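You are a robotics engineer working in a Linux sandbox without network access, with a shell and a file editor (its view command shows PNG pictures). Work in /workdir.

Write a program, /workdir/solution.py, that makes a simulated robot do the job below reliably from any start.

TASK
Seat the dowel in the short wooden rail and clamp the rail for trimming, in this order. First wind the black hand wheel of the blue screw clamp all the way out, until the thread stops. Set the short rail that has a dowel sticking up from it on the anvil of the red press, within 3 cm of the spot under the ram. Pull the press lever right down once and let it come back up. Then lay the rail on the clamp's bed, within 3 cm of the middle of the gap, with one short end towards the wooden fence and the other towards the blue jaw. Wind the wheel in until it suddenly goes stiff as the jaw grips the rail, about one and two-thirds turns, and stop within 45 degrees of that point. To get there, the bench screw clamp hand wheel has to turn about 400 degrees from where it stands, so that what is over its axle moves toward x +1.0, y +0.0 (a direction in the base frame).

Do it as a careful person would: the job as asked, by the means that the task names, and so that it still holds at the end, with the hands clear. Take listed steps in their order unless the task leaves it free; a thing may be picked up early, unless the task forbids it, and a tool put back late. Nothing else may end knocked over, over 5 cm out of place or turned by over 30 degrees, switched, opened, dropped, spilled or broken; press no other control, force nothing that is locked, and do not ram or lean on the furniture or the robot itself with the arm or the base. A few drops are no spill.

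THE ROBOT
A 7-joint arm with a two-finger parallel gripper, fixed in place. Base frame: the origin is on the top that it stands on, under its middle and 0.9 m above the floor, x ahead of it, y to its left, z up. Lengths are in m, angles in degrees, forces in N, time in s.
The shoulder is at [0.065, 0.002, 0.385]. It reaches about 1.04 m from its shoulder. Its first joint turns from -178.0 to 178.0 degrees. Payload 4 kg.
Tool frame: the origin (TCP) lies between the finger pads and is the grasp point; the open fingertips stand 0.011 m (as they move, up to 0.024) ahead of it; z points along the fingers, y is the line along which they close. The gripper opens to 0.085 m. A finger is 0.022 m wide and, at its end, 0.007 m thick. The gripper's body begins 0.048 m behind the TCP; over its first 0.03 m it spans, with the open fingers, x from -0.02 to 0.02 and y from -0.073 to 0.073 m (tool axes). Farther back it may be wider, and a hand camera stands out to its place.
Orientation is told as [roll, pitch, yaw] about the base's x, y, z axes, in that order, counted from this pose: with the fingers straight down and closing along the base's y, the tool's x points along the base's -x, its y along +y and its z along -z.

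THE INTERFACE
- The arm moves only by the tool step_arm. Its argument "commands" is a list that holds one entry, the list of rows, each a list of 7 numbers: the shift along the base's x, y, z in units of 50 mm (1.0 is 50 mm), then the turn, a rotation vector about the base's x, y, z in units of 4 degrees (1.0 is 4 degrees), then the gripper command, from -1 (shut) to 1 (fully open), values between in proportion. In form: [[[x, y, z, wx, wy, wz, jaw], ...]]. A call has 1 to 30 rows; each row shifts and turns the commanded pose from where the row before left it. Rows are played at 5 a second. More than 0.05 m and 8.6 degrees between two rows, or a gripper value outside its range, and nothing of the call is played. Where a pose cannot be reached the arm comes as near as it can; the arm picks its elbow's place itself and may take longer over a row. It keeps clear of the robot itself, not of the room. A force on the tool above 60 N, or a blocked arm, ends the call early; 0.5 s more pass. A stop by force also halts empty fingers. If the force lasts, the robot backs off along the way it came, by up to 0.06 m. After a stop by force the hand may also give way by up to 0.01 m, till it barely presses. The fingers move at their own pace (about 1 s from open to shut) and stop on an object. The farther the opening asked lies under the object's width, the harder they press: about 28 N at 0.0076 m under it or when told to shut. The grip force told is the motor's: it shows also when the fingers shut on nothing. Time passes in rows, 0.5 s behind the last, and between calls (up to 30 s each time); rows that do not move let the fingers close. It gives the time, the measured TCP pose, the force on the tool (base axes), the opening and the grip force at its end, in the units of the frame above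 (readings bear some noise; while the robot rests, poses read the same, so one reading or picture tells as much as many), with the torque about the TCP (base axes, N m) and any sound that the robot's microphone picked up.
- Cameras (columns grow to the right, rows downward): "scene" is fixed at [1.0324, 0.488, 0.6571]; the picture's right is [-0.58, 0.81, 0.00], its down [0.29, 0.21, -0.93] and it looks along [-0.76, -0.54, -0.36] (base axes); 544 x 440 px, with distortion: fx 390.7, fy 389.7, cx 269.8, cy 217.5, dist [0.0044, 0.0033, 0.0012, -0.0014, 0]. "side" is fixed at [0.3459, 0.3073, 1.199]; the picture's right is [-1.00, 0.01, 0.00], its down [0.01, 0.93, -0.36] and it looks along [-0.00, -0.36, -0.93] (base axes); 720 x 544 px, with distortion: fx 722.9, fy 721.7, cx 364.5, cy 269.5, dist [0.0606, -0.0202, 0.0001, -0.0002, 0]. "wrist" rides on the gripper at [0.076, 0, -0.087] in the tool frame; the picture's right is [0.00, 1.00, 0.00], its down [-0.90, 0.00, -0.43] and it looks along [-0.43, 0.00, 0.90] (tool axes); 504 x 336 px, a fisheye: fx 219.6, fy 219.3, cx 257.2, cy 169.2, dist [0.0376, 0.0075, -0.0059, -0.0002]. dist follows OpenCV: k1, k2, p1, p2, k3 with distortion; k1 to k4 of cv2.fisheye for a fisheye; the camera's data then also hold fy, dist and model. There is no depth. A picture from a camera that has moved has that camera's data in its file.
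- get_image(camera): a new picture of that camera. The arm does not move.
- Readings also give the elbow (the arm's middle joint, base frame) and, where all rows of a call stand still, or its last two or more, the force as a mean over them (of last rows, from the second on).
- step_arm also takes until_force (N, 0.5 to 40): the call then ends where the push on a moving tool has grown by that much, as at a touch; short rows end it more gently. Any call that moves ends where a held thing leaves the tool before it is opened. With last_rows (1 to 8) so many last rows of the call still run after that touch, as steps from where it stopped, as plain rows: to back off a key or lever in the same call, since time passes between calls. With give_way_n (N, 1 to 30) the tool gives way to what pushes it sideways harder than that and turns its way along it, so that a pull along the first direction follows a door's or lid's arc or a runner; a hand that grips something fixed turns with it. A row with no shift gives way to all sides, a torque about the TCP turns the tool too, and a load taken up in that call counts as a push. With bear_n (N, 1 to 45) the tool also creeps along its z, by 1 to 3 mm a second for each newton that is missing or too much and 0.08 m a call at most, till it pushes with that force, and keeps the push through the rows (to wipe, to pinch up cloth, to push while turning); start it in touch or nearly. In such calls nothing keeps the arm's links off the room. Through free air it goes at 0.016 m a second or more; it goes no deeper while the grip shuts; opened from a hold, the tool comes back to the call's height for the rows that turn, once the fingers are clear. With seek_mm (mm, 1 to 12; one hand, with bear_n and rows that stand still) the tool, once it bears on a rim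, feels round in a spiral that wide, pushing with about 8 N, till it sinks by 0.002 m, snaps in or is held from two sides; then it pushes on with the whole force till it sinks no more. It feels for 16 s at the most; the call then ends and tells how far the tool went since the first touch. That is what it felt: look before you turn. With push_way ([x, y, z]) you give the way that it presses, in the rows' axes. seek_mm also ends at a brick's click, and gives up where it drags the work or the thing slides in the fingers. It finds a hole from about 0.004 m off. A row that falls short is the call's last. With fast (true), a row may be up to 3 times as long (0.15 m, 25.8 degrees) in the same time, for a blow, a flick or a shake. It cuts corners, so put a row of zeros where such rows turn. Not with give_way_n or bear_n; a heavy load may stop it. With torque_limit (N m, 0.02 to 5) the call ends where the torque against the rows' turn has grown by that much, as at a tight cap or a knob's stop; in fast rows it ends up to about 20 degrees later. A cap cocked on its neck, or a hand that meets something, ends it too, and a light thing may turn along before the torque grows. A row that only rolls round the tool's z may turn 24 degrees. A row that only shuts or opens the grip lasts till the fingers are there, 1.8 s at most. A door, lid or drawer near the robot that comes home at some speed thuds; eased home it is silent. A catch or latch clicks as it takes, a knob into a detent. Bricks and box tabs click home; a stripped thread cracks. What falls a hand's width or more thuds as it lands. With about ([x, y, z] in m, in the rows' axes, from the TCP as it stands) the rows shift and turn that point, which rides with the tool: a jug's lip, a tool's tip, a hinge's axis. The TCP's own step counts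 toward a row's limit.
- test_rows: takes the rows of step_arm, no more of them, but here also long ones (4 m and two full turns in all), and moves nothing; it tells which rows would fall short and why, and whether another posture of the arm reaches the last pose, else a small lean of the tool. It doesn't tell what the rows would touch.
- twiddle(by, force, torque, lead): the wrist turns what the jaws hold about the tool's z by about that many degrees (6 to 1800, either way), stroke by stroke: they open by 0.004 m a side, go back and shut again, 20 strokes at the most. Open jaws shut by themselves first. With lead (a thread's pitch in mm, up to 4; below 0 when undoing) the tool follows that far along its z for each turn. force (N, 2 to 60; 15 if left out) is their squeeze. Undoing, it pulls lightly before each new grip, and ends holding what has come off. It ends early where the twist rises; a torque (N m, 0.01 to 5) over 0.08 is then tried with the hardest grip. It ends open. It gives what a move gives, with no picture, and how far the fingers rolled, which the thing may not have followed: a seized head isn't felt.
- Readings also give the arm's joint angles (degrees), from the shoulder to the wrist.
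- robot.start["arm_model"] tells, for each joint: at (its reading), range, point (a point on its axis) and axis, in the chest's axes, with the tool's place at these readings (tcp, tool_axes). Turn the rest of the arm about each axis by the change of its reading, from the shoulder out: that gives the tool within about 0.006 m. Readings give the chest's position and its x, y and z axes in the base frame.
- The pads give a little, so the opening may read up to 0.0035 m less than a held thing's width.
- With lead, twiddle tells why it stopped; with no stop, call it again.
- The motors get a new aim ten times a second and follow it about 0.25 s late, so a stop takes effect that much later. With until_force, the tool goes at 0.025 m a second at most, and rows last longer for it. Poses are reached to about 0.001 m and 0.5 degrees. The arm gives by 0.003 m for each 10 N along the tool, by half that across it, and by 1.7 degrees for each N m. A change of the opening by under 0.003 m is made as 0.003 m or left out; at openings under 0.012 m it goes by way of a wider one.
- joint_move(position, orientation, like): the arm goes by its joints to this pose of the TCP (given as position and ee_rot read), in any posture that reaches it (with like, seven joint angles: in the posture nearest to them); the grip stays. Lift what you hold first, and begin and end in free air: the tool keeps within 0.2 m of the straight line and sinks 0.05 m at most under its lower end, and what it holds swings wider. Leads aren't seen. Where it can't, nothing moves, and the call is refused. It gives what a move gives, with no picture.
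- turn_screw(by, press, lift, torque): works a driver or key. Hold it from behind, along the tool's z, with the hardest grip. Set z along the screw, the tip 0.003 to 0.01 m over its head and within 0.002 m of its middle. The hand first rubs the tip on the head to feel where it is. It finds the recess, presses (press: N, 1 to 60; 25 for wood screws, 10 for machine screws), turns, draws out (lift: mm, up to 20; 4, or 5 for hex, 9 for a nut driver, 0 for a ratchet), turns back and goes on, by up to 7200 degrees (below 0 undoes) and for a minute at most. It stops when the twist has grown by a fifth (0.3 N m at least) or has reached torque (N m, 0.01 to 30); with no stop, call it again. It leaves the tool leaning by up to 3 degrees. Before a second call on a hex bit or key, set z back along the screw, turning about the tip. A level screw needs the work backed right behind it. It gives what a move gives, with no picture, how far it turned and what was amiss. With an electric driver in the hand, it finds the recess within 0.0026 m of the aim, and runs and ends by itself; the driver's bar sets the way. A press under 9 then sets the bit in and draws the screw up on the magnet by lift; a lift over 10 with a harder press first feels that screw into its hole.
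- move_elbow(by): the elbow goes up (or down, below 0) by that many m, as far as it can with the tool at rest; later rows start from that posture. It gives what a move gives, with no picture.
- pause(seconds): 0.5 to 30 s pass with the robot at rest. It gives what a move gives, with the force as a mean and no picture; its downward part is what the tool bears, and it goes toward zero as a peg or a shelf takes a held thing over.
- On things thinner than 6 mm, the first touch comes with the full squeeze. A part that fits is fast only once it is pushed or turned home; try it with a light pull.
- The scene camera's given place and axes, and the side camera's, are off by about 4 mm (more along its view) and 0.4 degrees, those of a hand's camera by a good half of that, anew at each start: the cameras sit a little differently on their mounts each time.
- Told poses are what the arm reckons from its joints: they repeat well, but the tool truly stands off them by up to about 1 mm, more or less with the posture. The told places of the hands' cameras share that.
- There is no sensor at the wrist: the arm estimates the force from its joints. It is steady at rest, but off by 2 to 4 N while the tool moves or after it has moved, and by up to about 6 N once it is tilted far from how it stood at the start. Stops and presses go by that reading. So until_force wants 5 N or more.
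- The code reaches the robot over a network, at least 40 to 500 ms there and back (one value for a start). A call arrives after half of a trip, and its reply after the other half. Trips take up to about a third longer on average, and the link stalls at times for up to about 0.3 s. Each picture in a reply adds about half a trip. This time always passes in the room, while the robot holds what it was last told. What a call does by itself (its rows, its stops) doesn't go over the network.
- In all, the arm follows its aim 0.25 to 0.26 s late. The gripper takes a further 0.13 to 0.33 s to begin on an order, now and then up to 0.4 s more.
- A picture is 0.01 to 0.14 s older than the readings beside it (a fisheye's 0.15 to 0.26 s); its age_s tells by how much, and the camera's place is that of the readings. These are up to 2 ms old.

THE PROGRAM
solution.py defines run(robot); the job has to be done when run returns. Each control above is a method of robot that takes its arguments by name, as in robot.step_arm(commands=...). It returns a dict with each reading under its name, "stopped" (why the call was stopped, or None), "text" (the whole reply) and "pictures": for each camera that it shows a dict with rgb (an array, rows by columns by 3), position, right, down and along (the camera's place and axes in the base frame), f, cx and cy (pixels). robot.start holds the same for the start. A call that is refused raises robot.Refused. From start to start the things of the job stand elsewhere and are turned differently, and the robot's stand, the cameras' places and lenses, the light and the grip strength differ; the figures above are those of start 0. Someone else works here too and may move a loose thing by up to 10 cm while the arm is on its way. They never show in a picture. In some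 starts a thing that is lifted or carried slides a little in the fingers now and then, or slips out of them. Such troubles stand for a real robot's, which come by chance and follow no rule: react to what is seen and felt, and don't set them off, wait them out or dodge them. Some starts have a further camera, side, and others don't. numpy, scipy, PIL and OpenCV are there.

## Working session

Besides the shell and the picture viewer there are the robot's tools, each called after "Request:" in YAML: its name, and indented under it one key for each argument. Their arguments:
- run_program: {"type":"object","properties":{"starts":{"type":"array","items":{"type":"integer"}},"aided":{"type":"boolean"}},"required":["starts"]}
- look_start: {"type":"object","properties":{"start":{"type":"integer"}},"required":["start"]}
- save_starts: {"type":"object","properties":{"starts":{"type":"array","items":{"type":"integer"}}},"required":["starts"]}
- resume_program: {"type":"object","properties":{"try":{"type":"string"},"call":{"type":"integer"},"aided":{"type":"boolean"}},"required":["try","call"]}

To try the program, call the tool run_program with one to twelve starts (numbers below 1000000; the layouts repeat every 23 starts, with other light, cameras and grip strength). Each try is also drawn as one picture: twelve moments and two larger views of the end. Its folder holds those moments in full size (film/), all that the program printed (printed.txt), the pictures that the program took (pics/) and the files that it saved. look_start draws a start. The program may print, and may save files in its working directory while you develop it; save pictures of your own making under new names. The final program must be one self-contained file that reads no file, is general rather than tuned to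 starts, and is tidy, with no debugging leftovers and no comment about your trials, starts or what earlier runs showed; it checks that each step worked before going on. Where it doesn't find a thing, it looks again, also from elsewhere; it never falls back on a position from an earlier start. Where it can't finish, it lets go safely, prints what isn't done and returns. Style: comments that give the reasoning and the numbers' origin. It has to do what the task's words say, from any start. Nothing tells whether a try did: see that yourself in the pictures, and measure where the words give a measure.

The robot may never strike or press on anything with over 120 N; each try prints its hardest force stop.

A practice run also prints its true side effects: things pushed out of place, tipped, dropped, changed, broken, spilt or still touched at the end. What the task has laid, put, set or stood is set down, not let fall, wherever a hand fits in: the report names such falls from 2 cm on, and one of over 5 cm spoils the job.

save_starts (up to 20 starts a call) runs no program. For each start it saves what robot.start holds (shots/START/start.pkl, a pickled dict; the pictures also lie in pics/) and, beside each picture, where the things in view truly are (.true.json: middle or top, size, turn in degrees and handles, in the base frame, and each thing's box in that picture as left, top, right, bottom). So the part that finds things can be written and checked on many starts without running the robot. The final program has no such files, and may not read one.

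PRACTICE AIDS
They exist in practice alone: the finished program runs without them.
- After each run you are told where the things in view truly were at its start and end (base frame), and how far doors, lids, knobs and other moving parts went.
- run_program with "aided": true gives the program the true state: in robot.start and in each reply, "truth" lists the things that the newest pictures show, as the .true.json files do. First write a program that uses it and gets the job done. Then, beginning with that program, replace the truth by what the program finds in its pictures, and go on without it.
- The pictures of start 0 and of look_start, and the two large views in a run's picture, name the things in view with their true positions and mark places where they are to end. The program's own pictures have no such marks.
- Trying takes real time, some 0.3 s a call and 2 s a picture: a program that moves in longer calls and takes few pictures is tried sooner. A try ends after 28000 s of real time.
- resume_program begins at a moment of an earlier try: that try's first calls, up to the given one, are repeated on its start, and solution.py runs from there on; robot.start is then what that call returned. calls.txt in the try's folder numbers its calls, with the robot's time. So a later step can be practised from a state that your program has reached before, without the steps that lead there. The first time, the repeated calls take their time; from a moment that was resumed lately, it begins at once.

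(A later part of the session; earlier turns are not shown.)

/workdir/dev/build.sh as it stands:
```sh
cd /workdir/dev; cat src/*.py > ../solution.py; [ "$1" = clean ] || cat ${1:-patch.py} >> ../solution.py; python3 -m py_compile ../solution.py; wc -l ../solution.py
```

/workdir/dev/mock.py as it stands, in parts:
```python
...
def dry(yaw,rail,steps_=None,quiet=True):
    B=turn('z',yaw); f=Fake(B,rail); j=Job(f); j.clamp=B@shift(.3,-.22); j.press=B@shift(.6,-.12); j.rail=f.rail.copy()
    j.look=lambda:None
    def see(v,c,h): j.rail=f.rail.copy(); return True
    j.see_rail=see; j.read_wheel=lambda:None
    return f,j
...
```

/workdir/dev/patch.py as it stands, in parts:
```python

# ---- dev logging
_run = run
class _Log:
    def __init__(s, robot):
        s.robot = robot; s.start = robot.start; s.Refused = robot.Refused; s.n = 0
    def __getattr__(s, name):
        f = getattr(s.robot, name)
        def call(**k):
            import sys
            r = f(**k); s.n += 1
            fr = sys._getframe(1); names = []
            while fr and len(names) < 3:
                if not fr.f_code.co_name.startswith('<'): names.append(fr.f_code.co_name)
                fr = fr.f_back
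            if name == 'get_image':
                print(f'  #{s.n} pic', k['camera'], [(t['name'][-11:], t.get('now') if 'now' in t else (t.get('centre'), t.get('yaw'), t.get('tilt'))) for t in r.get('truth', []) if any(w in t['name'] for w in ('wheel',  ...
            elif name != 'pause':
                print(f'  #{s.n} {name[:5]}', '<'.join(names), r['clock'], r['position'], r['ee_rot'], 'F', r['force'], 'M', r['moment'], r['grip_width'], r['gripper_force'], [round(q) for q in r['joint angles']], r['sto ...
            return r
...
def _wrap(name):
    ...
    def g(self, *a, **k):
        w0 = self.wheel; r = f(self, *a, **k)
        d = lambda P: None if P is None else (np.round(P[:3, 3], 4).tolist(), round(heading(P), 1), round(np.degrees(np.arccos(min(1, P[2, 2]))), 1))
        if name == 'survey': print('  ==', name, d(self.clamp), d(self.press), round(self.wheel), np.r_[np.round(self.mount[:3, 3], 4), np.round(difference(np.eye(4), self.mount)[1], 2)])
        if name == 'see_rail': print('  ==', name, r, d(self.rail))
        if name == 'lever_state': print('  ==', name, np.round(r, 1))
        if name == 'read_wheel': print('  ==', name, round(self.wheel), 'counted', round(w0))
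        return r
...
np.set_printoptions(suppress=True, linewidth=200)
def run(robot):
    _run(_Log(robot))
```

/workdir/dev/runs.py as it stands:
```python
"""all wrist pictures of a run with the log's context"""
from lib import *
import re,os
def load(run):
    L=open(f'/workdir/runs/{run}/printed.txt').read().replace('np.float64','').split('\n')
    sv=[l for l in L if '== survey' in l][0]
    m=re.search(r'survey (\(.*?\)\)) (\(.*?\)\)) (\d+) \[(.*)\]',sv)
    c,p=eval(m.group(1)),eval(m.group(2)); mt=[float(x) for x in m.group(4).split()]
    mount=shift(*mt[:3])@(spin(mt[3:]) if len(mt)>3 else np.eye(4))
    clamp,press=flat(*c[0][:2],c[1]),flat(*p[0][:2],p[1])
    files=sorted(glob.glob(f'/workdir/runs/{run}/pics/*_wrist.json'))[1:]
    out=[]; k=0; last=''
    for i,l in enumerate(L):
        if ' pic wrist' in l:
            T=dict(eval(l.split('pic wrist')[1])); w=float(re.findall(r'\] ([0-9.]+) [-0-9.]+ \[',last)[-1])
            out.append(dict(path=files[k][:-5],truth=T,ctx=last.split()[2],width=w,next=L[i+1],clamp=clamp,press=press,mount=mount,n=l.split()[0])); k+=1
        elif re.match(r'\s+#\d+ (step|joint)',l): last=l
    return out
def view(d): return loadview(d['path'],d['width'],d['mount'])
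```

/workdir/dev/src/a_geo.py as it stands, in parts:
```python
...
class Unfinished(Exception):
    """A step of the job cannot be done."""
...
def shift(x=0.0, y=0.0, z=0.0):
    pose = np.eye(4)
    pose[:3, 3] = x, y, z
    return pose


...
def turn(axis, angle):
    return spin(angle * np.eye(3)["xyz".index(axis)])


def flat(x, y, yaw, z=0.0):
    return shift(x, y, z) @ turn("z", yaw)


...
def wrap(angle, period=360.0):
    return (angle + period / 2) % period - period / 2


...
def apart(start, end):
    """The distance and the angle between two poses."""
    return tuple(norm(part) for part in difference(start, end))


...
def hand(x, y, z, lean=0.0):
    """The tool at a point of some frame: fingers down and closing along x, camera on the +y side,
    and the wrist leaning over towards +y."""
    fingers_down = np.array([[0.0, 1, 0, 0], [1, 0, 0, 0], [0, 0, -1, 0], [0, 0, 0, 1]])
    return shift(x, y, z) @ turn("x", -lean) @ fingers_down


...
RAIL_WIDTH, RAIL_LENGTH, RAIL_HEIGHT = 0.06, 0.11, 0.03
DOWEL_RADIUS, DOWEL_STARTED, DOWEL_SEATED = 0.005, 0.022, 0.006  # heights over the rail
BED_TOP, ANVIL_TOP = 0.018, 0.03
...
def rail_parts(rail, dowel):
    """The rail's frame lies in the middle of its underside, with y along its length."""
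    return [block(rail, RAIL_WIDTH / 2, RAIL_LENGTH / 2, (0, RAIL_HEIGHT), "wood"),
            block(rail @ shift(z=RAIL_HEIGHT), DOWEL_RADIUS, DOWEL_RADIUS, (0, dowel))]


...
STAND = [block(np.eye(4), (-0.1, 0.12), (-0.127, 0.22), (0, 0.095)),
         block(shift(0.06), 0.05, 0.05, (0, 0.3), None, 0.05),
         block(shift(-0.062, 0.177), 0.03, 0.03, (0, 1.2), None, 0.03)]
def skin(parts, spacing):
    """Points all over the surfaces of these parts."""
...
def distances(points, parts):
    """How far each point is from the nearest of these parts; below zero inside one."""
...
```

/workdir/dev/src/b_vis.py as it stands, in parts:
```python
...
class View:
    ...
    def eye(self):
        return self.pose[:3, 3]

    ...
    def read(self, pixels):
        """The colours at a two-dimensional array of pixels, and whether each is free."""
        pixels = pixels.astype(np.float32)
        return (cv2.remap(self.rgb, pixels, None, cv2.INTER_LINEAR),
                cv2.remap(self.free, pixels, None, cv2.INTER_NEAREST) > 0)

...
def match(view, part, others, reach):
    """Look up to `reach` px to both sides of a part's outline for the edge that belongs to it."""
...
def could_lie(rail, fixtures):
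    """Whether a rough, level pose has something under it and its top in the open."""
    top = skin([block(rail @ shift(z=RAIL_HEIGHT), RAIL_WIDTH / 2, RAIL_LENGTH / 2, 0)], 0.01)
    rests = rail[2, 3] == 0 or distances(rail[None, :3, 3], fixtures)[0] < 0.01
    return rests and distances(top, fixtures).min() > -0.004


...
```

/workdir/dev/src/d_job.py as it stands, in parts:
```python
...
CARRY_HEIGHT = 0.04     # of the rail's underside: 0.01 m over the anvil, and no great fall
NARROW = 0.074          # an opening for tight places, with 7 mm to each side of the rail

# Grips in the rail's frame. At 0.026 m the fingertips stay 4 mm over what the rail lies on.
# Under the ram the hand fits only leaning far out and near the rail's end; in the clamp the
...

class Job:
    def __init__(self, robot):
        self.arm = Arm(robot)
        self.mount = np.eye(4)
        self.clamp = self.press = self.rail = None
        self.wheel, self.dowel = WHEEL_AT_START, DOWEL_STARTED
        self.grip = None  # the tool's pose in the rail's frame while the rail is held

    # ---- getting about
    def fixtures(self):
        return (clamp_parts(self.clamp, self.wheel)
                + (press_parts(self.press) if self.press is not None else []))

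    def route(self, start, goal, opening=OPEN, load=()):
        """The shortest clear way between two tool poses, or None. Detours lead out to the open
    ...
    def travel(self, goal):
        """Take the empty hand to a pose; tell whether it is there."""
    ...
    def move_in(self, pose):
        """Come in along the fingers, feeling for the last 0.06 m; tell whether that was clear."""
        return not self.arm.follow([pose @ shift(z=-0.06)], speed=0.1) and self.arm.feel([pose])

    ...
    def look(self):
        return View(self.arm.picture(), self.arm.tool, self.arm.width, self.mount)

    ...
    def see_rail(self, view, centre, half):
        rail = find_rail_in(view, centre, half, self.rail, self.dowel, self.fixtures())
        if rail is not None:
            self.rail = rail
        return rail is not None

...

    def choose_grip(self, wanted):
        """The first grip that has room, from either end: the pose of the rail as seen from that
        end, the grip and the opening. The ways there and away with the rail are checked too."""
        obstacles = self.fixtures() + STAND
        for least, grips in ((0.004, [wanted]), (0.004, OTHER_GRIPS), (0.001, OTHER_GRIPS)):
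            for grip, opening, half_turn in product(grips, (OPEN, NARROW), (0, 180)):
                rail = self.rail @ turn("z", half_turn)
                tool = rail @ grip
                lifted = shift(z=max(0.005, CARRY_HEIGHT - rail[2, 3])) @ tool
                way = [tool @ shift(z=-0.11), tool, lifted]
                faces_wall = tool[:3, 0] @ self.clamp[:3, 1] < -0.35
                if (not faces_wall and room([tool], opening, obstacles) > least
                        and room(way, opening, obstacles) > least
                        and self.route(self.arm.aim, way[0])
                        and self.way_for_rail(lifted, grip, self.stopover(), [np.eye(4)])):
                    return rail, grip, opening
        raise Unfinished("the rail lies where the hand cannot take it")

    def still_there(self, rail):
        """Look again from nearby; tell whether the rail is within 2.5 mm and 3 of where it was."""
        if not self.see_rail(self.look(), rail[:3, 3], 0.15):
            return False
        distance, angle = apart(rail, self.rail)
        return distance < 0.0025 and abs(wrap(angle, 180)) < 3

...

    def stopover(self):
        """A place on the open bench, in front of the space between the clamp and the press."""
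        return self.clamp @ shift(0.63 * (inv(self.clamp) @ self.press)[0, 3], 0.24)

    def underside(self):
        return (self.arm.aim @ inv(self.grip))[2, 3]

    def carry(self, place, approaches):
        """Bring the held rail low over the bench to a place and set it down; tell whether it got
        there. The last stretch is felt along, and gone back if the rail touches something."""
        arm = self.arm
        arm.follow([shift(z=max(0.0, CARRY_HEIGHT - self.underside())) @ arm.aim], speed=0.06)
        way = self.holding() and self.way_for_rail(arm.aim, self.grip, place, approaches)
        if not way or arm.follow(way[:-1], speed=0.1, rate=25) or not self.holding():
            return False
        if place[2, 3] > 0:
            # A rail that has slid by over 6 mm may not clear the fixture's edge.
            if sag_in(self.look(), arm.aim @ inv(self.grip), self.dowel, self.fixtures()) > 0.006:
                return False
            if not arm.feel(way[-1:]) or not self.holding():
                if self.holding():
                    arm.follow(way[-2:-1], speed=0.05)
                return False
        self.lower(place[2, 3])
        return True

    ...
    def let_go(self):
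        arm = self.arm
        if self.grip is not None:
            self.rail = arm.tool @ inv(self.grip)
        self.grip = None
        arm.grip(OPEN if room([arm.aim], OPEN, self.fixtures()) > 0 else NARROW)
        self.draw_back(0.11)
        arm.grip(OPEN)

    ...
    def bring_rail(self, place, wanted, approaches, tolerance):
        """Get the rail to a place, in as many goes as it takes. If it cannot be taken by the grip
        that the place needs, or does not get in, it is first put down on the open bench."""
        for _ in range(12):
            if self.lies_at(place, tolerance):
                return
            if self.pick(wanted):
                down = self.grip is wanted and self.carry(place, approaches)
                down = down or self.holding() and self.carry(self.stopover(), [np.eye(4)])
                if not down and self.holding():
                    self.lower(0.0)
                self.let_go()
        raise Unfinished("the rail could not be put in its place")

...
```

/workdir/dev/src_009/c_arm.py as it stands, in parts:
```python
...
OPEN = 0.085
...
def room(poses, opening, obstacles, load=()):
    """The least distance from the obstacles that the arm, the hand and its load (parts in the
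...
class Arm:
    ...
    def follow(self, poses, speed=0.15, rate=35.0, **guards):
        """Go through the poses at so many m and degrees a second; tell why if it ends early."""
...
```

View /workdir/dev/z.png

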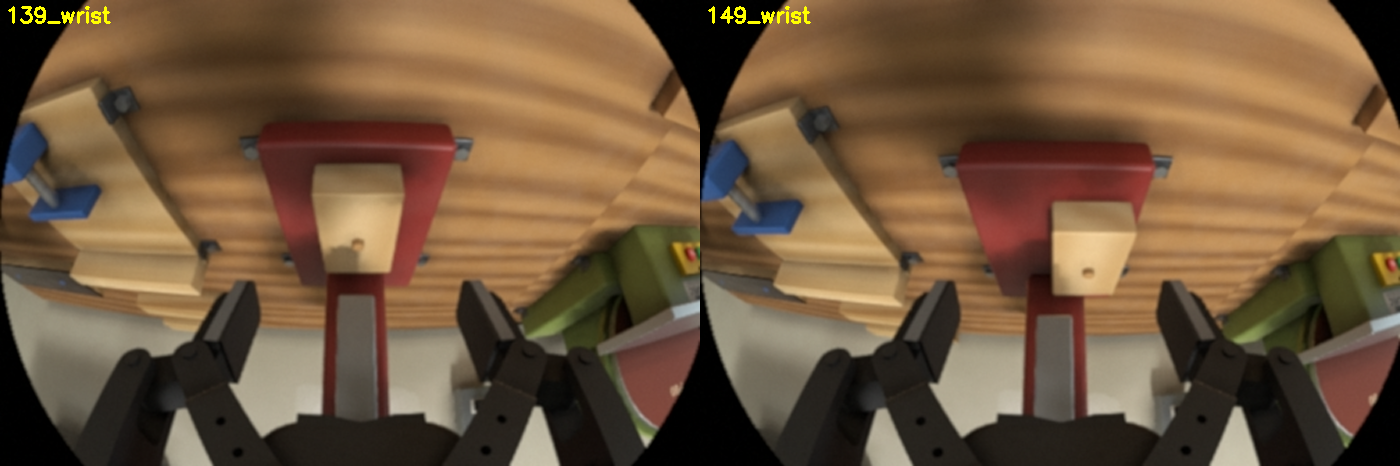

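```bash
cd /workdir/dev && cat > moves.py <<'E'
"""jumps of the rail between pictures while not in the hand, and drops"""
import sys,re,numpy as np,glob,os
for d in sorted(glob.glob('/workdir/runs/'+sys.argv[1])):
    f=d+'/log.txt' if os.path.exists(d+'/log.txt') else d+'/printed.txt'
    L=open(f).read().replace('np.float64','').split('\n')
    sv=[l for l in L if '== survey' in l]
    if not sv: continue
    m=re.search(r'survey (\(.*?\)\))',sv[0]); c=eval(m.group(1)); a=np.radians(c[1]); R=np.array([[np.cos(a),np.sin(a)],[-np.sin(a),np.cos(a)]])
    B=lambda p:np.round(np.r_[R@(np.array(p[:2])-c[0][:2])+(.3,-.22),p[2]],3).tolist()
    last=None; held=False; ev=[]
    for l in L:
        if '<carry' in l: held=True
        if 'left the tool' in l or 'leaves the tool' in l or 'slipped' in l: ev.append('DROP@'+l.split()[0])
        if ' pic wrist' in l:
            T=dict(eval(l.split('pic wrist')[1]))
            if 'arted dowel' in T:
                p=T['arted dowel']
                if last and not held and np.linalg.norm(np.subtract(p[0],last[0]))>.012: ev.append(f"{l.split()[0]} {B(last[0])}->{B(p[0])} yaw{p[1]-last[1]:+.0f}")
                last=p; held=False if 'carry' not in prev else True
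        if re.match(r'\s+#\d+ (step|joint)',l): prev=l
    print(d.split('/')[-1],'picks',sum('feel<move_in' in l for l in L),*ev,sep='  ')
E
python3 moves.py '01[023]*'; cat mock.py
```

```text
010_start10  picks  9  DROP@#93  DROP@#155  #174 [0.496, 0.009, 0.015]->[0.561, 0.058, 0.015] yaw-2
010_start4  picks  9  #80 [0.738, 0.016, 0.015]->[0.642, 0.018, 0.015] yaw+0  DROP@#162
010_start8  picks  8  DROP@#159
010_start9  picks  6
012_start12  picks  9  #81 [0.475, 0.034, 0.015]->[0.574, 0.034, 0.015] yaw+2  DROP@#149  DROP@#164
012_start3  picks  7  DROP@#73
012_start5  picks  9  DROP@#88
012_start6  picks  8  #138 [0.602, -0.121, 0.045]->[0.57, -0.105, 0.045] yaw+0
013_start11  picks  7
013_start13  picks  8  #73 [0.614, 0.073, 0.015]->[0.532, 0.058, 0.015] yaw+0  DROP@#145
013_start14  picks  6
013_start15  picks  8  DROP@#147
013_start16  picks  6
013_start17  picks  4  #122 [0.601, -0.124, 0.045]->[0.626, -0.142, 0.045] yaw-1
013_start18  picks  6
013_start19  picks  10  DROP@#153  DROP@#183
013_start20  picks  6
013_start21  picks  7  #72 [0.472, 0.006, 0.015]->[0.523, 0.024, 0.015] yaw-2
013_start22  picks  7
013_start7  picks  6
from lib import *
import time, sys, tr
RAILS=[(.474,-.128),(.56,.045),(.447,-.14),(.533,.008),(.738,.017),(.747,-.057),(.476,-.104),(.636,.009),(.392,.068),(.657,.022),(.751,-.092),(.744,-.095),(.475,.035),(.613,.073),(.514,.073),(.723,-.083),(.507,.005),(.533,.021),(.466,.029),(.376,.066),(.53,.08),(.471,.007),(.694,.066)]
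YAW=[0 if i in(0,1,7,8,12,21) else -45 if i in (9,13) else 45 for i in range(23)]
class Fake:
    class Refused(Exception): pass
    def __init__(s,B,rail):
        s.B=B; s.rail=B@rail; s.T=B@hand(.44,.05,.56); s.w=OPEN; s.held=None; s.t=0; s.bad=[]; s.wheel=400; s.onwheel=False; s.start=s.rep(); s.picks=[]
    def rep(s):
        p=posture(s.T)
        if p is None: s.bad.append((inv(s.B)@s.T)[:3,3].round(2).tolist())
        tq=0 if not s.onwheel else min(0,s.wheel)*.12+max(0,s.wheel-600)*.12
        return dict(position=s.T[:3,3].tolist(),ee_rot=Rotation.from_matrix(s.T[:3,:3]@LEVEL_TOOL).as_euler('xyz',degrees=True),grip_width=s.w,force=[0,0,0],moment=tq*s.B[:3,1],stopped=None,**{'joint angles':[0]*7})
    def step_arm(s,commands,**k):
        s.t+=.7
        for r in commands[0]:
            assert norm(r[:3])<=1.0001 and norm(r[3:6])*4<=8.6 and -1<=r[6]<=1
            p=s.T[:3,3]+.05*np.array(r[:3]); s.T=spin(4*np.array(r[3:6]))@s.T; s.T[:3,3]=p; s.t+=.2
            if s.onwheel: s.wheel-=4*np.dot(r[3:6],s.B[:3,1])
            w=OPEN*(r[6]+1)/2; b=(inv(s.B)@s.T)[:3,3]
            if w<.05:
                s.onwheel=norm(b-[.3,.14,.042])<.03
                if not s.onwheel and s.held is None and norm(p-s.rail[:3,3])<.06: s.held=inv(s.T)@s.rail; s.picks.append([i for i,g in enumerate([PRESS_GRIP,CLAMP_GRIP]+OTHER_GRIPS) if any(np.allclose(inv(s.held),turn('z',h)@g,atol=1e-4) for h in (0,180))][:1])
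                s.w=.071 if s.onwheel else .06 if s.held is not None else .032
            else:
                if s.held is not None: s.rail[2,3]+=.004
                s.w=w; s.held=None; s.onwheel=False
            if s.held is not None: s.rail=s.T@s.held
            s.rep()
        return s.rep()
    def pause(s,**k): return s.rep()
    def get_image(s,**k): return None
def dry(yaw,rail,steps_=None,quiet=True):
    B=turn('z',yaw); f=Fake(B,rail); j=Job(f); j.clamp=B@shift(.3,-.22); j.press=B@shift(.6,-.12); j.rail=f.rail.copy()
    j.look=lambda:None
    def see(v,c,h): j.rail=f.rail.copy(); return True
    j.see_rail=see; j.read_wheel=lambda:None
    return f,j
if __name__=='__main__':
    import io,contextlib
    for yaw in (0,45,-45):
        f,j=dry(yaw,shift(.474,-.128))
        print(yaw,[posture(j.clamp@hand(x,y,.56)) is not None for x,y in ((0.14, 0.27), (0.3, 0.35), (0.05, 0.4), (0.2, 0.1))],[j.travel(p) for p in (j.press @ hand(0, 0.22, 0.24, 35),j.clamp @ hand(0.15, 0.22, 0.24, 15),j.clamp @ flat(0.1, 0.22, -90) @ hand(0, 0, 0.2, 5),j.clamp @ hand(0.03, 0.28, 0.16, 20))],f.bad)
    for i in range(23):
        f,j=dry(YAW[i],shift(*RAILS[i])); t=time.time(); msg='ok'
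        tasks=[lambda:j.wind(0),j.rail_to_press]+([j.pull_lever,j.rail_to_clamp,lambda:j.wind(WHEEL_TIGHT)] if i in(0,2,9) else [])
        try:
            with contextlib.redirect_stdout(io.StringIO()):
                for k,task in enumerate(tasks): task()
        except Unfinished as e: msg=f'{k} {e}'
        print(i,YAW[i],RAILS[i],msg,f.picks,'sim',round(f.t),'cpu',round(time.time()-t),round(f.wheel),f.bad[:3],len(f.bad))
```

```bash
cd /workdir/dev && cat > t16.py <<'E'
from mock import *
import sys
G={f'{y:.3f}/{l}/{z}':shift(0,y,z)@hand(0,0,0,l) for y,l,z in ((.035,30,.026),(.045,30,.026),(.035,45,.026),(.045,45,.026),(.045,45,.022),(.04,55,.022),(.04,60,.02),(.045,70,.018))}
for yaw in (0,45,-45):
  f,j=dry(yaw,flat(.6,-.12,0,.03)); j.wheel=0; ob=j.fixtures()+STAND
  print('yaw',yaw,list(G))
  for y in (.03,.01,0,-.01,-.02,-.03,-.05):
    row=[]
    for x in (-.06,-.03,0,.03,.06):
        r=j.press@flat(x,y,0,.03)
        if distances(skin(rail_parts(r,.022),.005),j.fixtures()[8+8:]).min()<-0.001: row.append('.'.center(32)); continue
        row.append(''.join('%4d'%max(-99,round(1000*room([r@g@shift(z=-.11),r@g,shift(z=.01)@r@g],OPEN,ob))) for g in G.values()))
    print(f'{y:+.2f}',' |'.join(row))
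E
python3 t16.py
```

```text
yaw 0 ['0.035/30/0.026', '0.045/30/0.026', '0.035/45/0.026', '0.045/45/0.026', '0.045/45/0.022', '0.040/55/0.022', '0.040/60/0.02', '0.045/70/0.018']
+0.03   12  16  10  13  10   5  -7 -29 |  12  16  10  13  10   5  -7 -29 |  12  16  10  13  10   5  -7 -29 |  12  16  10  13  10   5  -7 -29 |  12  16  10  13  10   5  -7 -29
+0.01   11  11  10  10   6   5  -7 -29 |  11  11  10  10   6   5  -7 -29 |  11  11  10  10   6   5  -7 -29 |  11  11  10  10   6   5  -7 -29 |  11  11  10  10   6   5  -7 -29
+0.00   11  11  10  10   6   5  -7 -29 |   9  11  10  10   6   5  -7 -29 |   9  11  10  10   6   5  -7 -29 |   9  11  10  10   6   5  -7 -29 |  11  11  10  10   6   5  -7 -29
-0.01    4  11  10  10   6   5  -7 -29 |  -1   9  10  10   6   5  -7 -29 |  -1   9  10  10   6   5  -7 -29 |  -1   9  10  10   6   5  -7 -29 |   4  11  10  10   6   5  -7 -29
-0.02   -2   4  10  10   6   5  -7 -29 |  -6  -1  10  10   6   5  -7 -29 | -11  -1  10  10   6   5  -7 -29 |  -6  -1  10  10   6   5  -7 -29 |  -2   4  10  10   6   5  -7 -29
-0.03  -10  -2   7  10   6   5  -7 -29 | -10  -6   4  10   6   5  -7 -29 | -14 -11   4  10   6   5  -7 -29 | -10  -6   4  10   6   5  -7 -29 | -10  -2   7  10   6   5  -7 -29
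-0.05  -19 -16  -4   2   2   5  -7 -29 |               .                 |               .                 |               .                 | -19 -16  -4   2   2   5  -7 -29
yaw 45 ['0.035/30/0.026', '0.045/30/0.026', '0.035/45/0.026', '0.045/45/0.026', '0.045/45/0.022', '0.040/55/0.022', '0.040/60/0.02', '0.045/70/0.018']
+0.03   12  16  10  13  10   5  -7 -29 |  12  16  10  13  10   5  -7 -29 |  12  16  10  13  10   5  -7 -29 |  12  16  10  13  10   5  -7 -99 |  12  16  10  13  10   5  -7 -99
+0.01   11  11  10  10   6   5  -7 -29 |  11  11  10  10   6   5  -7 -29 |  11  11  10  10   6   5  -7 -29 |  11  11  10  10   6   5  -7 -29 |  11  11  10  10   6   5  -7 -99
+0.00   11  11  10  10   6   5  -7 -29 |   9  11  10  10   6   5  -7 -29 |   9  11  10  10   6   5  -7 -29 |   9  11  10  10   6   5  -7 -29 |  11  11  10  10   6   5  -7 -99
-0.01    4  11  10  10   6   5  -7 -29 |  -1   9  10  10   6   5  -7 -29 |  -1   9  10  10   6   5  -7 -29 |  -1   9  10  10   6   5  -7 -29 |   4  11  10  10   6   5  -7 -99
-0.02   -2   4  10  10   6   5  -7 -29 |  -6  -1  10  10   6   5  -7 -29 | -11  -1  10  10   6   5  -7 -29 |  -6  -1  10  10   6   5  -7 -29 |  -2   4  10  10   6   5  -7 -99
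-0.03  -10  -2   7  10   6   5  -7 -29 | -10  -6   4  10   6   5  -7 -29 | -14 -11   4  10   6   5  -7 -29 | -10  -7   4  10   6   5  -7 -29 | -10  -2   7  10   6   5  -7 -29
-0.05  -19 -16  -4   2   2   5  -7 -29 |               .                 |               .                 |               .                 | -19 -16  -4   2   2   5  -7 -29
yaw -45 ['0.035/30/0.026', '0.045/30/0.026', '0.035/45/0.026', '0.045/45/0.026', '0.045/45/0.022', '0.040/55/0.022', '0.040/60/0.02', '0.045/70/0.018']
+0.03   12  16  10  13  10   5  -7 -29 |  12  16  10  13  10   5  -7 -29 |  12  16  10  13  10   5  -7 -29 |  12  16  10  13  10   5  -7 -29 |  12  16  10  13  10   5  -7 -29
+0.01   11  11  10  10   6   5  -7 -29 |  11  11  10  10   6   5  -7 -29 |  11  11  10  10   6   5  -7 -29 |  11  11  10  10   6   5  -7 -29 |  11  11  10  10   6   5  -7 -29
+0.00   11  11  10  10   6   5  -7 -29 |   9  11  10  10   6   5  -7 -29 |   9  11  10  10   6   5  -7 -29 |   9  11  10  10   6   5  -7 -29 |  11  11  10  10   6   5  -7 -29
-0.01    4  11  10  10   6   5  -7 -29 |  -1   9  10  10   6   5  -7 -29 |  -1   9  10  10   6   5  -7 -29 |  -1   9  10  10   6   5  -7 -29 |   4  11  10  10   6   5  -7 -29
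-0.02   -2   4  10  10   6   5  -7 -29 |  -6  -1  10  10   6   5  -7 -29 | -11  -1  10  10   6   5  -7 -29 |  -6  -1  10  10   6   5  -7 -29 |  -2   4  10  10   6   5  -7 -29
-0.03  -10  -2   7  10   6   5  -7 -29 | -10  -6   4  10   6   5  -7 -29 | -14 -11   4  10   6   5  -7 -29 | -10  -6   4  10   6   5  -7 -29 | -10  -2   7  10   6   5  -7 -29
-0.05  -19 -16  -4   2   2   5  -7 -29 |               .                 |               .                 |               .                 | -19 -16  -4   2   2   5  -7 -29
```

```bash
cd /workdir/dev && python3 - <<'E'
p='src/d_job.py'; s=open(p).read()
a=s.index("# Grips in the rail's frame."); b=s.index("class Job:")
s=s[:a]+'''# A grip is the tool's pose in the rail's frame, and the width of what is between the pads.
Grip = namedtuple("Grip", "pose width")

# At 0.026 m the fingertips stay 4 mm over what the rail lies on. Under the ram the hand fits only
# leaning far out and near the rail's end; in the clamp the camera clears the nut only with the
# hand more upright and in the rail's middle.
PRESS_GRIP = Grip(hand(0, 0.035, 0.026, 30), RAIL_WIDTH)
CLAMP_GRIP = Grip(hand(0, 0, 0.026, 15), RAIL_WIDTH)
# For a rail in a tight place: other leans, a shallow grip, a slight roll.
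OTHER_GRIPS = [Grip(shift(0, y, z) @ turn("y", roll) @ hand(0, 0, 0, lean), RAIL_WIDTH)
               for z, roll in ((0.026, 0), (0.038, 0), (0.03, 11), (0.03, -11))
               for y, lean in ((0, 15), (0.035, 30), (0, 0), (0.03, 15), (0.035, 45), (0.045, 45),
                               (0, -15), (-0.03, 0))]
# As a last resort, the fingertips take the dowel while it stands out: that works from any side.
DOWEL_GRIPS = [Grip(turn("z", yaw) @ hand(0, 0, 0.045, lean) @ shift(z=-0.018), 2 * DOWEL_RADIUS)
               for lean, yaw in product((20, 0), (0, 45, -45, 90, -90))]


'''+s[b:]
s=s.replace("self.grip = None  # the tool's pose in the rail's frame while the rail is held","self.grip = None  # set while the rail is in the hand")
old=s[s.index("    def choose_grip("):s.index("    def still_there(")]
s=s.replace(old,'''    def choose_grip(self, wanted):
        """The first grip that has room, from either end: the tool's pose, the grip and the
        opening. The ways there and away with the rail are checked too."""
        obstacles = self.fixtures() + STAND
        others = OTHER_GRIPS + (DOWEL_GRIPS if self.dowel == DOWEL_STARTED else [])
        for least, grips in ((0.004, [wanted] + others), (0.001, others)):
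            for grip, opening, half_turn in product(grips, (OPEN, NARROW), (0, 180)):
                tool = self.rail @ turn("z", half_turn) @ grip.pose
                lifted = shift(z=max(0.005, CARRY_HEIGHT - self.rail[2, 3])) @ tool
                way = [tool @ shift(z=-0.11), tool, lifted]
                faces_wall = tool[:3, 0] @ self.clamp[:3, 1] < -0.35
                if (not faces_wall and room([tool], opening, obstacles) > least
                        and room(way, opening, obstacles) > least
                        and self.route(self.arm.aim, way[0])
                        and self.way_for_rail(lifted, grip, self.stopover(), [np.eye(4)])):
                    return tool, grip, opening
        raise Unfinished("the rail lies where the hand cannot take it")

''')
old=s[s.index("    def still_there("):s.index("    def stopover(")]
s=s.replace(old,'''    def still_there(self):
        """Look again from nearby; tell whether the rail is within 2.5 mm and 3 of where it was."""
        before = self.rail
        if not self.see_rail(self.look(), before[:3, 3], 0.15):
            return False
        distance, angle = apart(before, self.rail)
        return distance < 0.0025 and abs(wrap(angle, 180)) < 3

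    def holding(self):
        return self.grip is not None and abs(self.arm.width - self.grip.width) < 0.005

    def held_rail(self):
        """Where the rail is by the hand's pose, unless it has slid."""
        return self.arm.aim @ inv(self.grip.pose)

    def pick(self, wanted):
        """Take the rail, by the wanted grip if that has room. Tells whether it is in the hand,
        which it is not if it has been moved from where it was seen."""
        arm = self.arm
        for _ in range(4):
            tool, grip, opening = self.choose_grip(wanted)
            if not self.travel(tool @ shift(z=-0.11)):
                raise Unfinished("there is no clear way to the rail")
            if self.still_there():
                break
        else:
            return False
        arm.grip(opening)
        if self.move_in(tool):
            arm.grip(0)
            self.grip = grip
        if not self.holding():
            self.let_go()
        return self.holding()

    def way_for_rail(self, start, grip, place, approaches):
        """Tool poses that bring the held rail over a place, or None. The last stretch begins at
        one of the `approaches`, which are shifts in the place's frame."""
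        load = rail_parts(inv(grip.pose), self.dowel)
        over = shift(z=CARRY_HEIGHT - place[2, 3]) @ place
        end = over @ grip.pose
        for approach in approaches:
            way = self.route(start, over @ approach @ grip.pose, grip.width, load)
            if way and room([way[-1], end], grip.width, self.fixtures(), load) > 0.002:
                return way + [end]
        return None

''')
s=s.replace('''    def underside(self):
        return (self.arm.aim @ inv(self.grip))[2, 3]

''','')
s=s.replace("self.underside()","self.held_rail()[2, 3]")
s=s.replace("arm.aim @ inv(self.grip), self.dowel","self.held_rail(), self.dowel")
s=s.replace("self.rail = arm.tool @ inv(self.grip)","self.rail = self.held_rail()")
s=s.replace('''        arm.follow([shift(z=max(0.0, CARRY_HEIGHT - self.held_rail()[2, 3])) @ arm.aim], speed=0.06)
''','''        lift = max(0.0, CARRY_HEIGHT - self.held_rail()[2, 3])
        arm.follow([shift(z=lift) @ arm.aim], speed=0.06)
''')
open(p,'w').write(s)
E
grep -n 'self.grip\b' src/d_job.py
cat > t9.py <<'E'
from mock import *
import sys
from multiprocessing import Pool
yaw=float(sys.argv[1]); ryaw=float(sys.argv[2]) if len(sys.argv)>2 else 0
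xs=np.arange(.30,.875,.03); ys=np.arange(.10,-.25,-.04)
def line(y):
    row=[]
    for x in xs:
        f,j=dry(yaw,flat(x,y,ryaw)); j.wheel=0; j.arm.aim=j.clamp@hand(.15,.22,.24,15)
        for z in (0,BED_TOP,ANVIL_TOP):
            j.rail=f.B@flat(x,y,ryaw,z)
            if distances(skin(rail_parts(shift(z=.002)@j.rail,.022),.005),j.fixtures()).min()>0.001 and could_lie(j.rail,j.fixtures()): break
        else: row.append('  .'); continue
        try: r,g,o=j.choose_grip(PRESS_GRIP); c='P' if g is PRESS_GRIP else str([i for i,k in enumerate(OTHER_GRIPS+DOWEL_GRIPS) if k is g][0]); c='D'+str(int(c)-32) if c!='P' and int(c)>=32 else c
        except Unfinished: c='X'
        row.append(c.rjust(3) if z==0 else ('^'+c).rjust(3))
    return f'{y:+.2f} '+' '.join(row)
if __name__=='__main__':
    print('      '+' '.join(f'{int(round(x*100))%100:3d}' for x in xs))
    with Pool(2) as P: print('\n'.join(P.map(line,ys,1)))
E
export OMP_NUM_THREADS=1; for y in 0 45 -45; do time python3 t9.py $y; done 2>&1 | grep -v '^user\|^sys\|^$'
```

```text
38:        self.grip = None  # set while the rail is in the hand
277:        return self.grip is not None and abs(self.arm.width - self.grip.width) < 0.005
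281:        return self.arm.aim @ inv(self.grip.pose)
298:            self.grip = grip
325:        way = self.holding() and self.way_for_rail(arm.aim, self.grip, place, approaches)
350:        if self.grip is not None:
352:        self.grip = None
370:                down = self.grip is wanted and self.carry(place, approaches)
       30  33  36  39  42  45  48  51  54  57  60  63  66  69  72  75  78  81  84  87
+0.10   .   .   .   8   P   P   P   P   P   P   P   P   P   P   0   0   2  24  D1   X
+0.06   .   .   .   .   .   P   P   P   P   P   P   P   P   P   P   0   2  24  D1   X
+0.02   .   .   .   .   .   .   P   P   P   P   P   P   P   P   P   0   2  24  D1   X
-0.02   .   . ^23   .  ^P   .   .   .   .   .   .   .   .   .   .   P   2  24  24   X
-0.06   .   .   .   .   .   .   .   .  ^P  ^P  ^P  ^P  ^P   .   .   P   2  24  D1   X
-0.10   .   .   .  ^P  ^P   8   .   .  ^P  ^P  ^P  ^P  ^P   .   .   P  10  24  D1   X
-0.14   .   .   .  ^0  ^P   8   .   .  ^4  ^4  ^4  ^4  ^4   .   .   P  24  24  D1   X
-0.18   .   .   .   .   .   .   P   .   .   .   .   .   .   .   P   P  24  24  D1   X
-0.22   .   .   .   .   .   .   .   .   .   .   .   .   .   .   .   P  25  25  D1   X
real	0m25.662s
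       30  33  36  39  42  45  48  51  54  57  60  63  66  69  72  75  78  81  84  87
+0.10   .   .   .   2   P   P   P   P   P   P   P   P   P   0   0   2  24  26   X   X
+0.06   .   .   .   .   .   P   P   P   P   P   P   P   P   0   0   2  24  26   X   X
+0.02   .   .  ^0   .   .   .   P   P   P   P   P   P   P   P   0   0  24  24   X   X
-0.02   .   . ^23   .  ^P   .   .   .   .   .   .   .   .   .   .   0  24  26   X   X
-0.06   .   .   .   .   .   .   .   .  ^P  ^P  ^P  ^P  ^P   .   .   0  24  26   X   X
-0.10   .   .   .  ^P  ^P   8   .   .  ^P  ^P  ^P  ^P  ^P   .   .   0  24  26   X   X
-0.14   .   .   .  ^0  ^P   8   .   .  ^4  ^4  ^4  ^4  ^4   .   .   0  24  D1   X   X
-0.18   .   .   .   .   .   .   P   .   .   .   .   .   .   .   P   3  27  D1   X   X
-0.22   .   .   .   .   .   .   .   .   .   .   .   .   .   .   .  11   X   X   X   X
real	0m24.210s
       30  33  36  39  42  45  48  51  54  57  60  63  66  69  72  75  78  81  84  87
+0.10   .   .   .   8   P   P   P   P   P   P   P   P   P   P   0   0  24  24   X   X
+0.06   .   .   .   .   .   P   P   P   P   P   P   P   P   P   P   0  24  24  D1   X
+0.02   .   .   .   .   .   .   P   P   P   P   P   P   P   P   P   0  24  24  D1   X
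-0.02   .   . ^15   .  ^P   .   .   .   .   .   .   .   .   .   .   P  24  24  D1   X
-0.06   .   .   .   .   .   .   .   .  ^P  ^P  ^P  ^P  ^P   .   .   P  24  24  D1   X
-0.10   .   .   .  ^P  ^P   8   .   .  ^P  ^P  ^P  ^P  ^P   .   .   P  24  24  D1   X
-0.14   .   .   .  ^0  ^P   8   .   .  ^4  ^4  ^4  ^4  ^4   .   .   P  24  24  D1   X
-0.18   .   .   .   .   .   .   P   .   .   .   .   .   .   .   P   P  25  27   X   X
-0.22   .   .   .   .   .   .   .   .   .   .   .   .   .   .   .   P  25  D1   X   X
real	0m12.130s
```

```bash
cd /workdir/dev && python3 - <<'E'
p='src/d_job.py'; s=open(p).read()
s=s.replace("for lean, yaw in product((20, 0), (0, 45, -45, 90, -90))]","for lean, yaw in product((15, 40), (0, 45, -45, 90, -90))]")
s=s.replace("hand(0, 0, 0.045, lean) @ shift(z=-0.018)","hand(0, 0, 0.046, lean) @ shift(z=-0.018)")
s=s.replace("                        and self.way_for_rail(lifted, grip, self.stopover(), [np.eye(4)])):","                        and any(self.way_for_rail(lifted, grip, at) for at in self.stopovers())):")
s=s.replace("def way_for_rail(self, start, grip, place, approaches):","def way_for_rail(self, start, grip, place, approaches=(shift(),)):")
s=s.replace("def carry(self, place, approaches):","def carry(self, place, approaches=(shift(),)):")
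old=s[s.index("    def stopover("):s.index("    def carry(")]
s=s.replace(old,'''    def stopovers(self):
        """Places on the open bench: in front of the space between the fixtures, and farther out."""
        return [self.press @ shift(x, 0.14) for x in (-0.11, 0.07)]

''')
s=s.replace("""                down = down or self.holding() and self.carry(self.stopover(), [np.eye(4)])
""","""                down = down or any(self.holding() and self.carry(at) for at in self.stopovers())
""")
open(p,'w').write(s)
E
export OMP_NUM_THREADS=1; for y in 0 45 -45; do time python3 t9.py $y; done 2>&1 | grep -v '^user\|^sys\|^$'
```

```text
       30  33  36  39  42  45  48  51  54  57  60  63  66  69  72  75  78  81  84  87
+0.10   .   .   .   8   P   P   P   P   P   P   P   P   P   P   0   0   2  24  26  D6
+0.06   .   .   .   .   .   P   P   P   P   P   P   P   P   P   P   0   2  24  26  D6
+0.02   .   .   .   .   .   .   P   P   P   P   P   P   P   P   P   0   2  24  26  D6
-0.02   .   . ^23   .  ^P   .   .   .   .   .   .   .   .   .   .   P   0  24  24  D6
-0.06   .   .   .   .   .   .   .   .  ^P  ^P  ^P  ^P  ^P   .   .   P   0  24  24  D6
-0.10   .   .   .  ^P  ^P   8   .   .  ^P  ^P  ^P  ^P  ^P   .   .   P   0  24  24  D6
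-0.14   .   .   .  ^0  ^P   8   .   .  ^4  ^4  ^4  ^4  ^4   .   .   P  24  24  24  D6
-0.18   .   .   .   .   .   .   P   .   .   .   .   .   .   .   P   P  24  24  D1  D6
-0.22   .   .   .   .   .   .   .   .   .   .   .   .   .   .   .   P  25  25   X  D6
real	0m21.526s
       30  33  36  39  42  45  48  51  54  57  60  63  66  69  72  75  78  81  84  87
+0.10   .   .   .   2   P   P   P   P   P   P   P   P   P   0   0   2  24  26  D6  D9
+0.06   .   .   .   .   .   P   P   P   P   P   P   P   P   0   0   2  24  26  D6  D6
+0.02   .   .  ^0   .   .   .   P   P   P   P   P   P   P   P   0   0  24  24  D6  D6
-0.02   .   . ^23   .  ^P   .   .   .   .   .   .   .   .   .   .   0  24  24  D6  D6
-0.06   .   .   .   .   .   .   .   .  ^P  ^P  ^P  ^P  ^P   .   .   0  24  24  D6  D6
-0.10   .   .   .  ^P  ^P   8   .   .  ^P  ^P  ^P  ^P  ^P   .   .   0  24  24  D6  D6
-0.14   .   .   .  ^0  ^P   8   .   .  ^4  ^4  ^4  ^4  ^4   .   .   0  24  24  D6  D6
-0.18   .   .   .   .   .   .   P   .   .   .   .   .   .   .   P   3  27  D1  D6  D6
-0.22   .   .   .   .   .   .   .   .   .   .   .   .   .   .   .  11   X   X   X   X
real	0m20.127s
       30  33  36  39  42  45  48  51  54  57  60  63  66  69  72  75  78  81  84  87
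+0.10   .   .   .   8   P   P   P   P   P   P   P   P   P   P   0   0  24  24  D6  D6
+0.06   .   .   .   .   .   P   P   P   P   P   P   P   P   P   P   0  24  24  D6  D6
+0.02   .   .   .   .   .   .   P   P   P   P   P   P   P   P   P   0  24  24  D6  D6
-0.02   .   . ^15   .  ^P   .   .   .   .   .   .   .   .   .   .   P  24  24  D6  D6
-0.06   .   .   .   .   .   .   .   .  ^P  ^P  ^P  ^P  ^P   .   .   P  24  24  D6  D6
-0.10   .   .   .  ^P  ^P   8   .   .  ^P  ^P  ^P  ^P  ^P   .   .   P  24  24  D6  D6
-0.14   .   .   .  ^0  ^P   8   .   .  ^4  ^4  ^4  ^4  ^4   .   .   P  24  24  D6  D6
-0.18   .   .   .   .   .   .   P   .   .   .   .   .   .   .   P   P  25  27  D6  D6
-0.22   .   .   .   .   .   .   .   .   .   .   .   .   .   .   .   P  25   X   X  D6
real	0m14.920s
```

```bash
cd /workdir/dev && python3 - <<'E'
import re,json,glob,numpy as np
s=open('patch.py').read()
s=s.replace("# ---- dev logging\n","# ---- dev logging\nimport builtins as _b\n_f = open('log.txt', 'w', buffering=1)\ndef _p(*a): _b.print(*a, file=_f)\ndef print(*a): _p(*a); _b.print(*a)\n")
s=s.replace("print(f'  #","_p(f'  #").replace("print('  ==","_p('  ==")
open('patch.py','w').write(s)
d=open('drop.py').read(); d=d[d.index("DROPS = "):d.index("def run(robot):")].replace("print('  ==","_p('  ==")
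open('drop.py','w').write(s+d)
open('force.py','w').write(s+'''
_choose = Job.choose_grip
def _choose2(self, wanted):
    global OTHER_GRIPS, DOWEL_GRIPS
    if getattr(self, '_done', 0) or self.dowel != DOWEL_STARTED: return _choose(self, wanted)
    keep = OTHER_GRIPS, DOWEL_GRIPS; far = (inv(self.clamp) @ self.rail)[0, 3] > .38
    OTHER_GRIPS = []; DOWEL_GRIPS = DOWEL_GRIPS[6:] if far else DOWEL_GRIPS
    try: r = _choose(self, DOWEL_GRIPS[0])
    finally: OTHER_GRIPS, DOWEL_GRIPS = keep
    return r
Job.choose_grip = _choose2
_carry = Job.carry
def _carry2(self, *a):
    self._done = 1
    return _carry(self, *a)
Job.carry = _carry2
''')
for f in ('runs.py',):
    t=open(f).read().replace("open(f'/workdir/runs/{run}/printed.txt')","open((glob.glob(f'/workdir/runs/{run}/log.txt')+[f'/workdir/runs/{run}/printed.txt'])[0])"); open(f,'w').write(t)
seen={}
for k in (0,1,7,8,12,21,23,24,30):
    for f in glob.glob(f'/workdir/shots/{k}/pics/*.true.json'):
        T=json.load(open(f)); T=T if isinstance(T,list) else T.get('things',T)
        for t in T:
            c=t.get('centre') or t.get('top') or t.get('middle')
            if c and c[0]>.78 and c[1]<.15 and c[2]>-.01: seen.setdefault(t['name'],(c,t.get('size')))
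for k,v in seen.items(): print(k,v)
E
bash build.sh force.py
```

```text
1206 ../solution.py
```

Request:
run_program:
  starts: [17,10,19]
  aided: true

```text
start 17: the program ran to its end; ended at 388 s after 223 calls; force stops 0; side effects: none; picture: runs/014_start17/film.png
truly, at the start (base frame, m): bench screw clamp hand wheel middle [0.11, 0.311, 0.04], turned to 400.0 degrees (shut 0.0, open 1800.0); rail with a started dowel middle [0.362, 0.392, 0.015], turned 135.0 degrees; press anvil top [0.509, 0.339, 0.03], turned -135.0 degrees; dowel press lever middle [0.506, 0.272, 0.348], turned to -0.0 degrees (shut 0.0, open 100.0); clamp bed top [0.329, 0.095, 0.018], turned -135.0 degrees
truly, at the end (base frame, m): bench screw clamp hand wheel middle [0.116, 0.311, 0.045], turned to 603.4 degrees (shut 0.0, open 1800.0); rail with a started dowel middle [0.335, 0.101, 0.033], turned 135.0 degrees; press anvil top [0.509, 0.339, 0.03], turned -135.0 degrees; dowel press lever middle [0.506, 0.272, 0.348], turned to -0.0 degrees (shut 0.0, open 100.0); clamp bed top [0.329, 0.095, 0.018], turned -135.0 degrees; beech dowel middle [0.335, 0.101, 0.039], slid to 0.016 (shut 0.0, open 0.016); bench screw clamp jaw middle [0.249, 0.175, 0.039], slid to 0.0134 (shut 0.0, open 0.04); pine block with wet glue on its edge middle [0.495, -0.071, 0.019], turned 45.0 degrees; dowel press ram middle [0.509, 0.339, 0.22], slid to 0.0 (shut 0.0, open 0.056); plain pine block middle [0.566, -0.142, 0.019], turned 45.0 degrees
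truly, parts that move: bench screw clamp hand wheel turns from 0 (shut) to 1800 (open) degrees: 400 at the start, -0 to 603.4 on the way, 603.4 at the end; dowel press lever turns from 0 (shut) to 100 (open) degrees: -0 at the start, -0 to 79.7 on the way, -0 at the end; dowel press ram slides from 0 (shut) to 56 (open) mm: -0 at the start, -0 to 44.6 on the way, 0 at the end; beech dowel slides from 0 (shut) to 16 (open) mm: 0 at the start, 0 to 16 on the way, 16 at the end; bench screw clamp jaw slides from 0 (shut) to 40 (open) mm: 8.9 at the start, 0 to 13.4 on the way, 13.4 at the end
The wheel is wound out to its stop.
The rail lies under the ram.
The dowel is pressed home and the lever is back up.
The rail lies in the clamp's gap.
The rail is clamped; the wheel went stiff after 601 degrees.
Done.

start 10: the program ran to its end; ended at 465 s after 221 calls; force stops 0; side effects: none; picture: runs/014_start10/film.png
truly, at the start (base frame, m): bench screw clamp hand wheel middle [0.11, 0.311, 0.04], turned to 400.0 degrees (shut 0.0, open 1800.0); rail with a started dowel middle [0.596, 0.466, 0.015], turned 135.0 degrees; press anvil top [0.509, 0.339, 0.03], turned -135.0 degrees; dowel press lever middle [0.506, 0.272, 0.348], turned to -0.0 degrees (shut 0.0, open 100.0); clamp bed top [0.329, 0.095, 0.018], turned -135.0 degrees
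truly, at the end (base frame, m): bench screw clamp hand wheel middle [0.116, 0.311, 0.045], turned to 603.0 degrees (shut 0.0, open 1800.0); rail with a started dowel middle [0.334, 0.1, 0.033], turned 135.0 degrees; press anvil top [0.509, 0.339, 0.03], turned -135.0 degrees; dowel press lever middle [0.506, 0.272, 0.348], turned to -0.0 degrees (shut 0.0, open 100.0); clamp bed top [0.329, 0.095, 0.018], turned -135.0 degrees; beech dowel middle [0.334, 0.1, 0.039], slid to 0.016 (shut 0.0, open 0.016); bench screw clamp jaw middle [0.249, 0.175, 0.039], slid to 0.0134 (shut 0.0, open 0.04); pine block with wet glue on its edge middle [0.495, -0.071, 0.019], turned 45.0 degrees; dowel press ram middle [0.509, 0.339, 0.22], slid to 0.0 (shut 0.0, open 0.056); plain pine block middle [0.566, -0.142, 0.019], turned 45.0 degrees; lag screw middle [0.433, -0.252, 0.369], turned -133.0 degrees
truly, parts that move: bench screw clamp hand wheel turns from 0 (shut) to 1800 (open) degrees: 400 at the start, -0 to 603.5 on the way, 603 at the end; dowel press lever turns from 0 (shut) to 100 (open) degrees: -0 at the start, -0 to 79.7 on the way, -0 at the end; dowel press ram slides from 0 (shut) to 56 (open) mm: -0 at the start, -0 to 44.6 on the way, 0 at the end; beech dowel slides from 0 (shut) to 16 (open) mm: 0 at the start, 0 to 16 on the way, 16 at the end; bench screw clamp jaw slides from 0 (shut) to 40 (open) mm: 8.9 at the start, 0 to 13.4 on the way, 13.4 at the end; disc sander stop key slides from 0 (shut) to 4 (open) mm: -0 at the start, -0 to -0 on the way, -0 at the end; disc sander start key slides from 0 (shut) to 4 (open) mm: -0 at the start, -0 to -0 on the way, -0 at the end; disc sander abrasive disc turns from 0 (shut) to 360 (open) degrees: 0 at the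 start, 0 to 0 on the way, 0 at the end
The wheel is wound out to its stop.
The rail lies under the ram.
The dowel is pressed home and the lever is back up.
The rail lies in the clamp's gap.
The rail is clamped; the wheel went stiff after 601 degrees.
Done.

start 19: the program ran to its end; ended at 443 s after 270 calls; force stops 0; side effects: none; picture: runs/014_start19/film.png
truly, at the start (base frame, m): bench screw clamp hand wheel middle [0.11, 0.311, 0.04], turned to 400.0 degrees (shut 0.0, open 1800.0); rail with a started dowel middle [0.219, 0.313, 0.015], turned 135.0 degrees; press anvil top [0.509, 0.339, 0.03], turned -135.0 degrees; dowel press lever middle [0.506, 0.272, 0.348], turned to -0.0 degrees (shut 0.0, open 100.0); clamp bed top [0.329, 0.095, 0.018], turned -135.0 degrees
truly, at the end (base frame, m): bench screw clamp hand wheel middle [0.116, 0.311, 0.045], turned to 603.4 degrees (shut 0.0, open 1800.0); rail with a started dowel middle [0.335, 0.102, 0.033], turned 135.0 degrees; press anvil top [0.509, 0.339, 0.03], turned -135.0 degrees; dowel press lever middle [0.506, 0.272, 0.348], turned to -0.0 degrees (shut 0.0, open 100.0); clamp bed top [0.329, 0.095, 0.018], turned -135.0 degrees; beech dowel middle [0.335, 0.102, 0.039], slid to 0.016 (shut 0.0, open 0.016); bench screw clamp jaw middle [0.249, 0.175, 0.039], slid to 0.0134 (shut 0.0, open 0.04); pine block with wet glue on its edge middle [0.495, -0.071, 0.019], turned 45.0 degrees; dowel press ram middle [0.509, 0.339, 0.22], slid to 0.0 (shut 0.0, open 0.056); plain pine block middle [0.566, -0.142, 0.019], turned 45.0 degrees; lag screw middle [0.458, -0.227, 0.369], turned -138.0 degrees; lag screw middle [0.433, -0.252, 0.369], turned -133.0 degrees
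truly, parts that move: bench screw clamp hand wheel turns from 0 (shut) to 1800 (open) degrees: 400 at the start, -0 to 603.4 on the way, 603.4 at the end; dowel press lever turns from 0 (shut) to 100 (open) degrees: -0 at the start, -0 to 79.7 on the way, -0 at the end; dowel press ram slides from 0 (shut) to 56 (open) mm: -0 at the start, -0 to 44.6 on the way, 0 at the end; beech dowel slides from 0 (shut) to 16 (open) mm: 0 at the start, 0 to 16 on the way, 16 at the end; bench screw clamp jaw slides from 0 (shut) to 40 (open) mm: 8.9 at the start, 0 to 13.4 on the way, 13.4 at the end
The wheel is wound out to its stop.
The rail lies under the ram.
The dowel is pressed home and the lever is back up.
The rail lies in the clamp's gap.
The rail is clamped; the wheel went stiff after 601 degrees.
Done.
```

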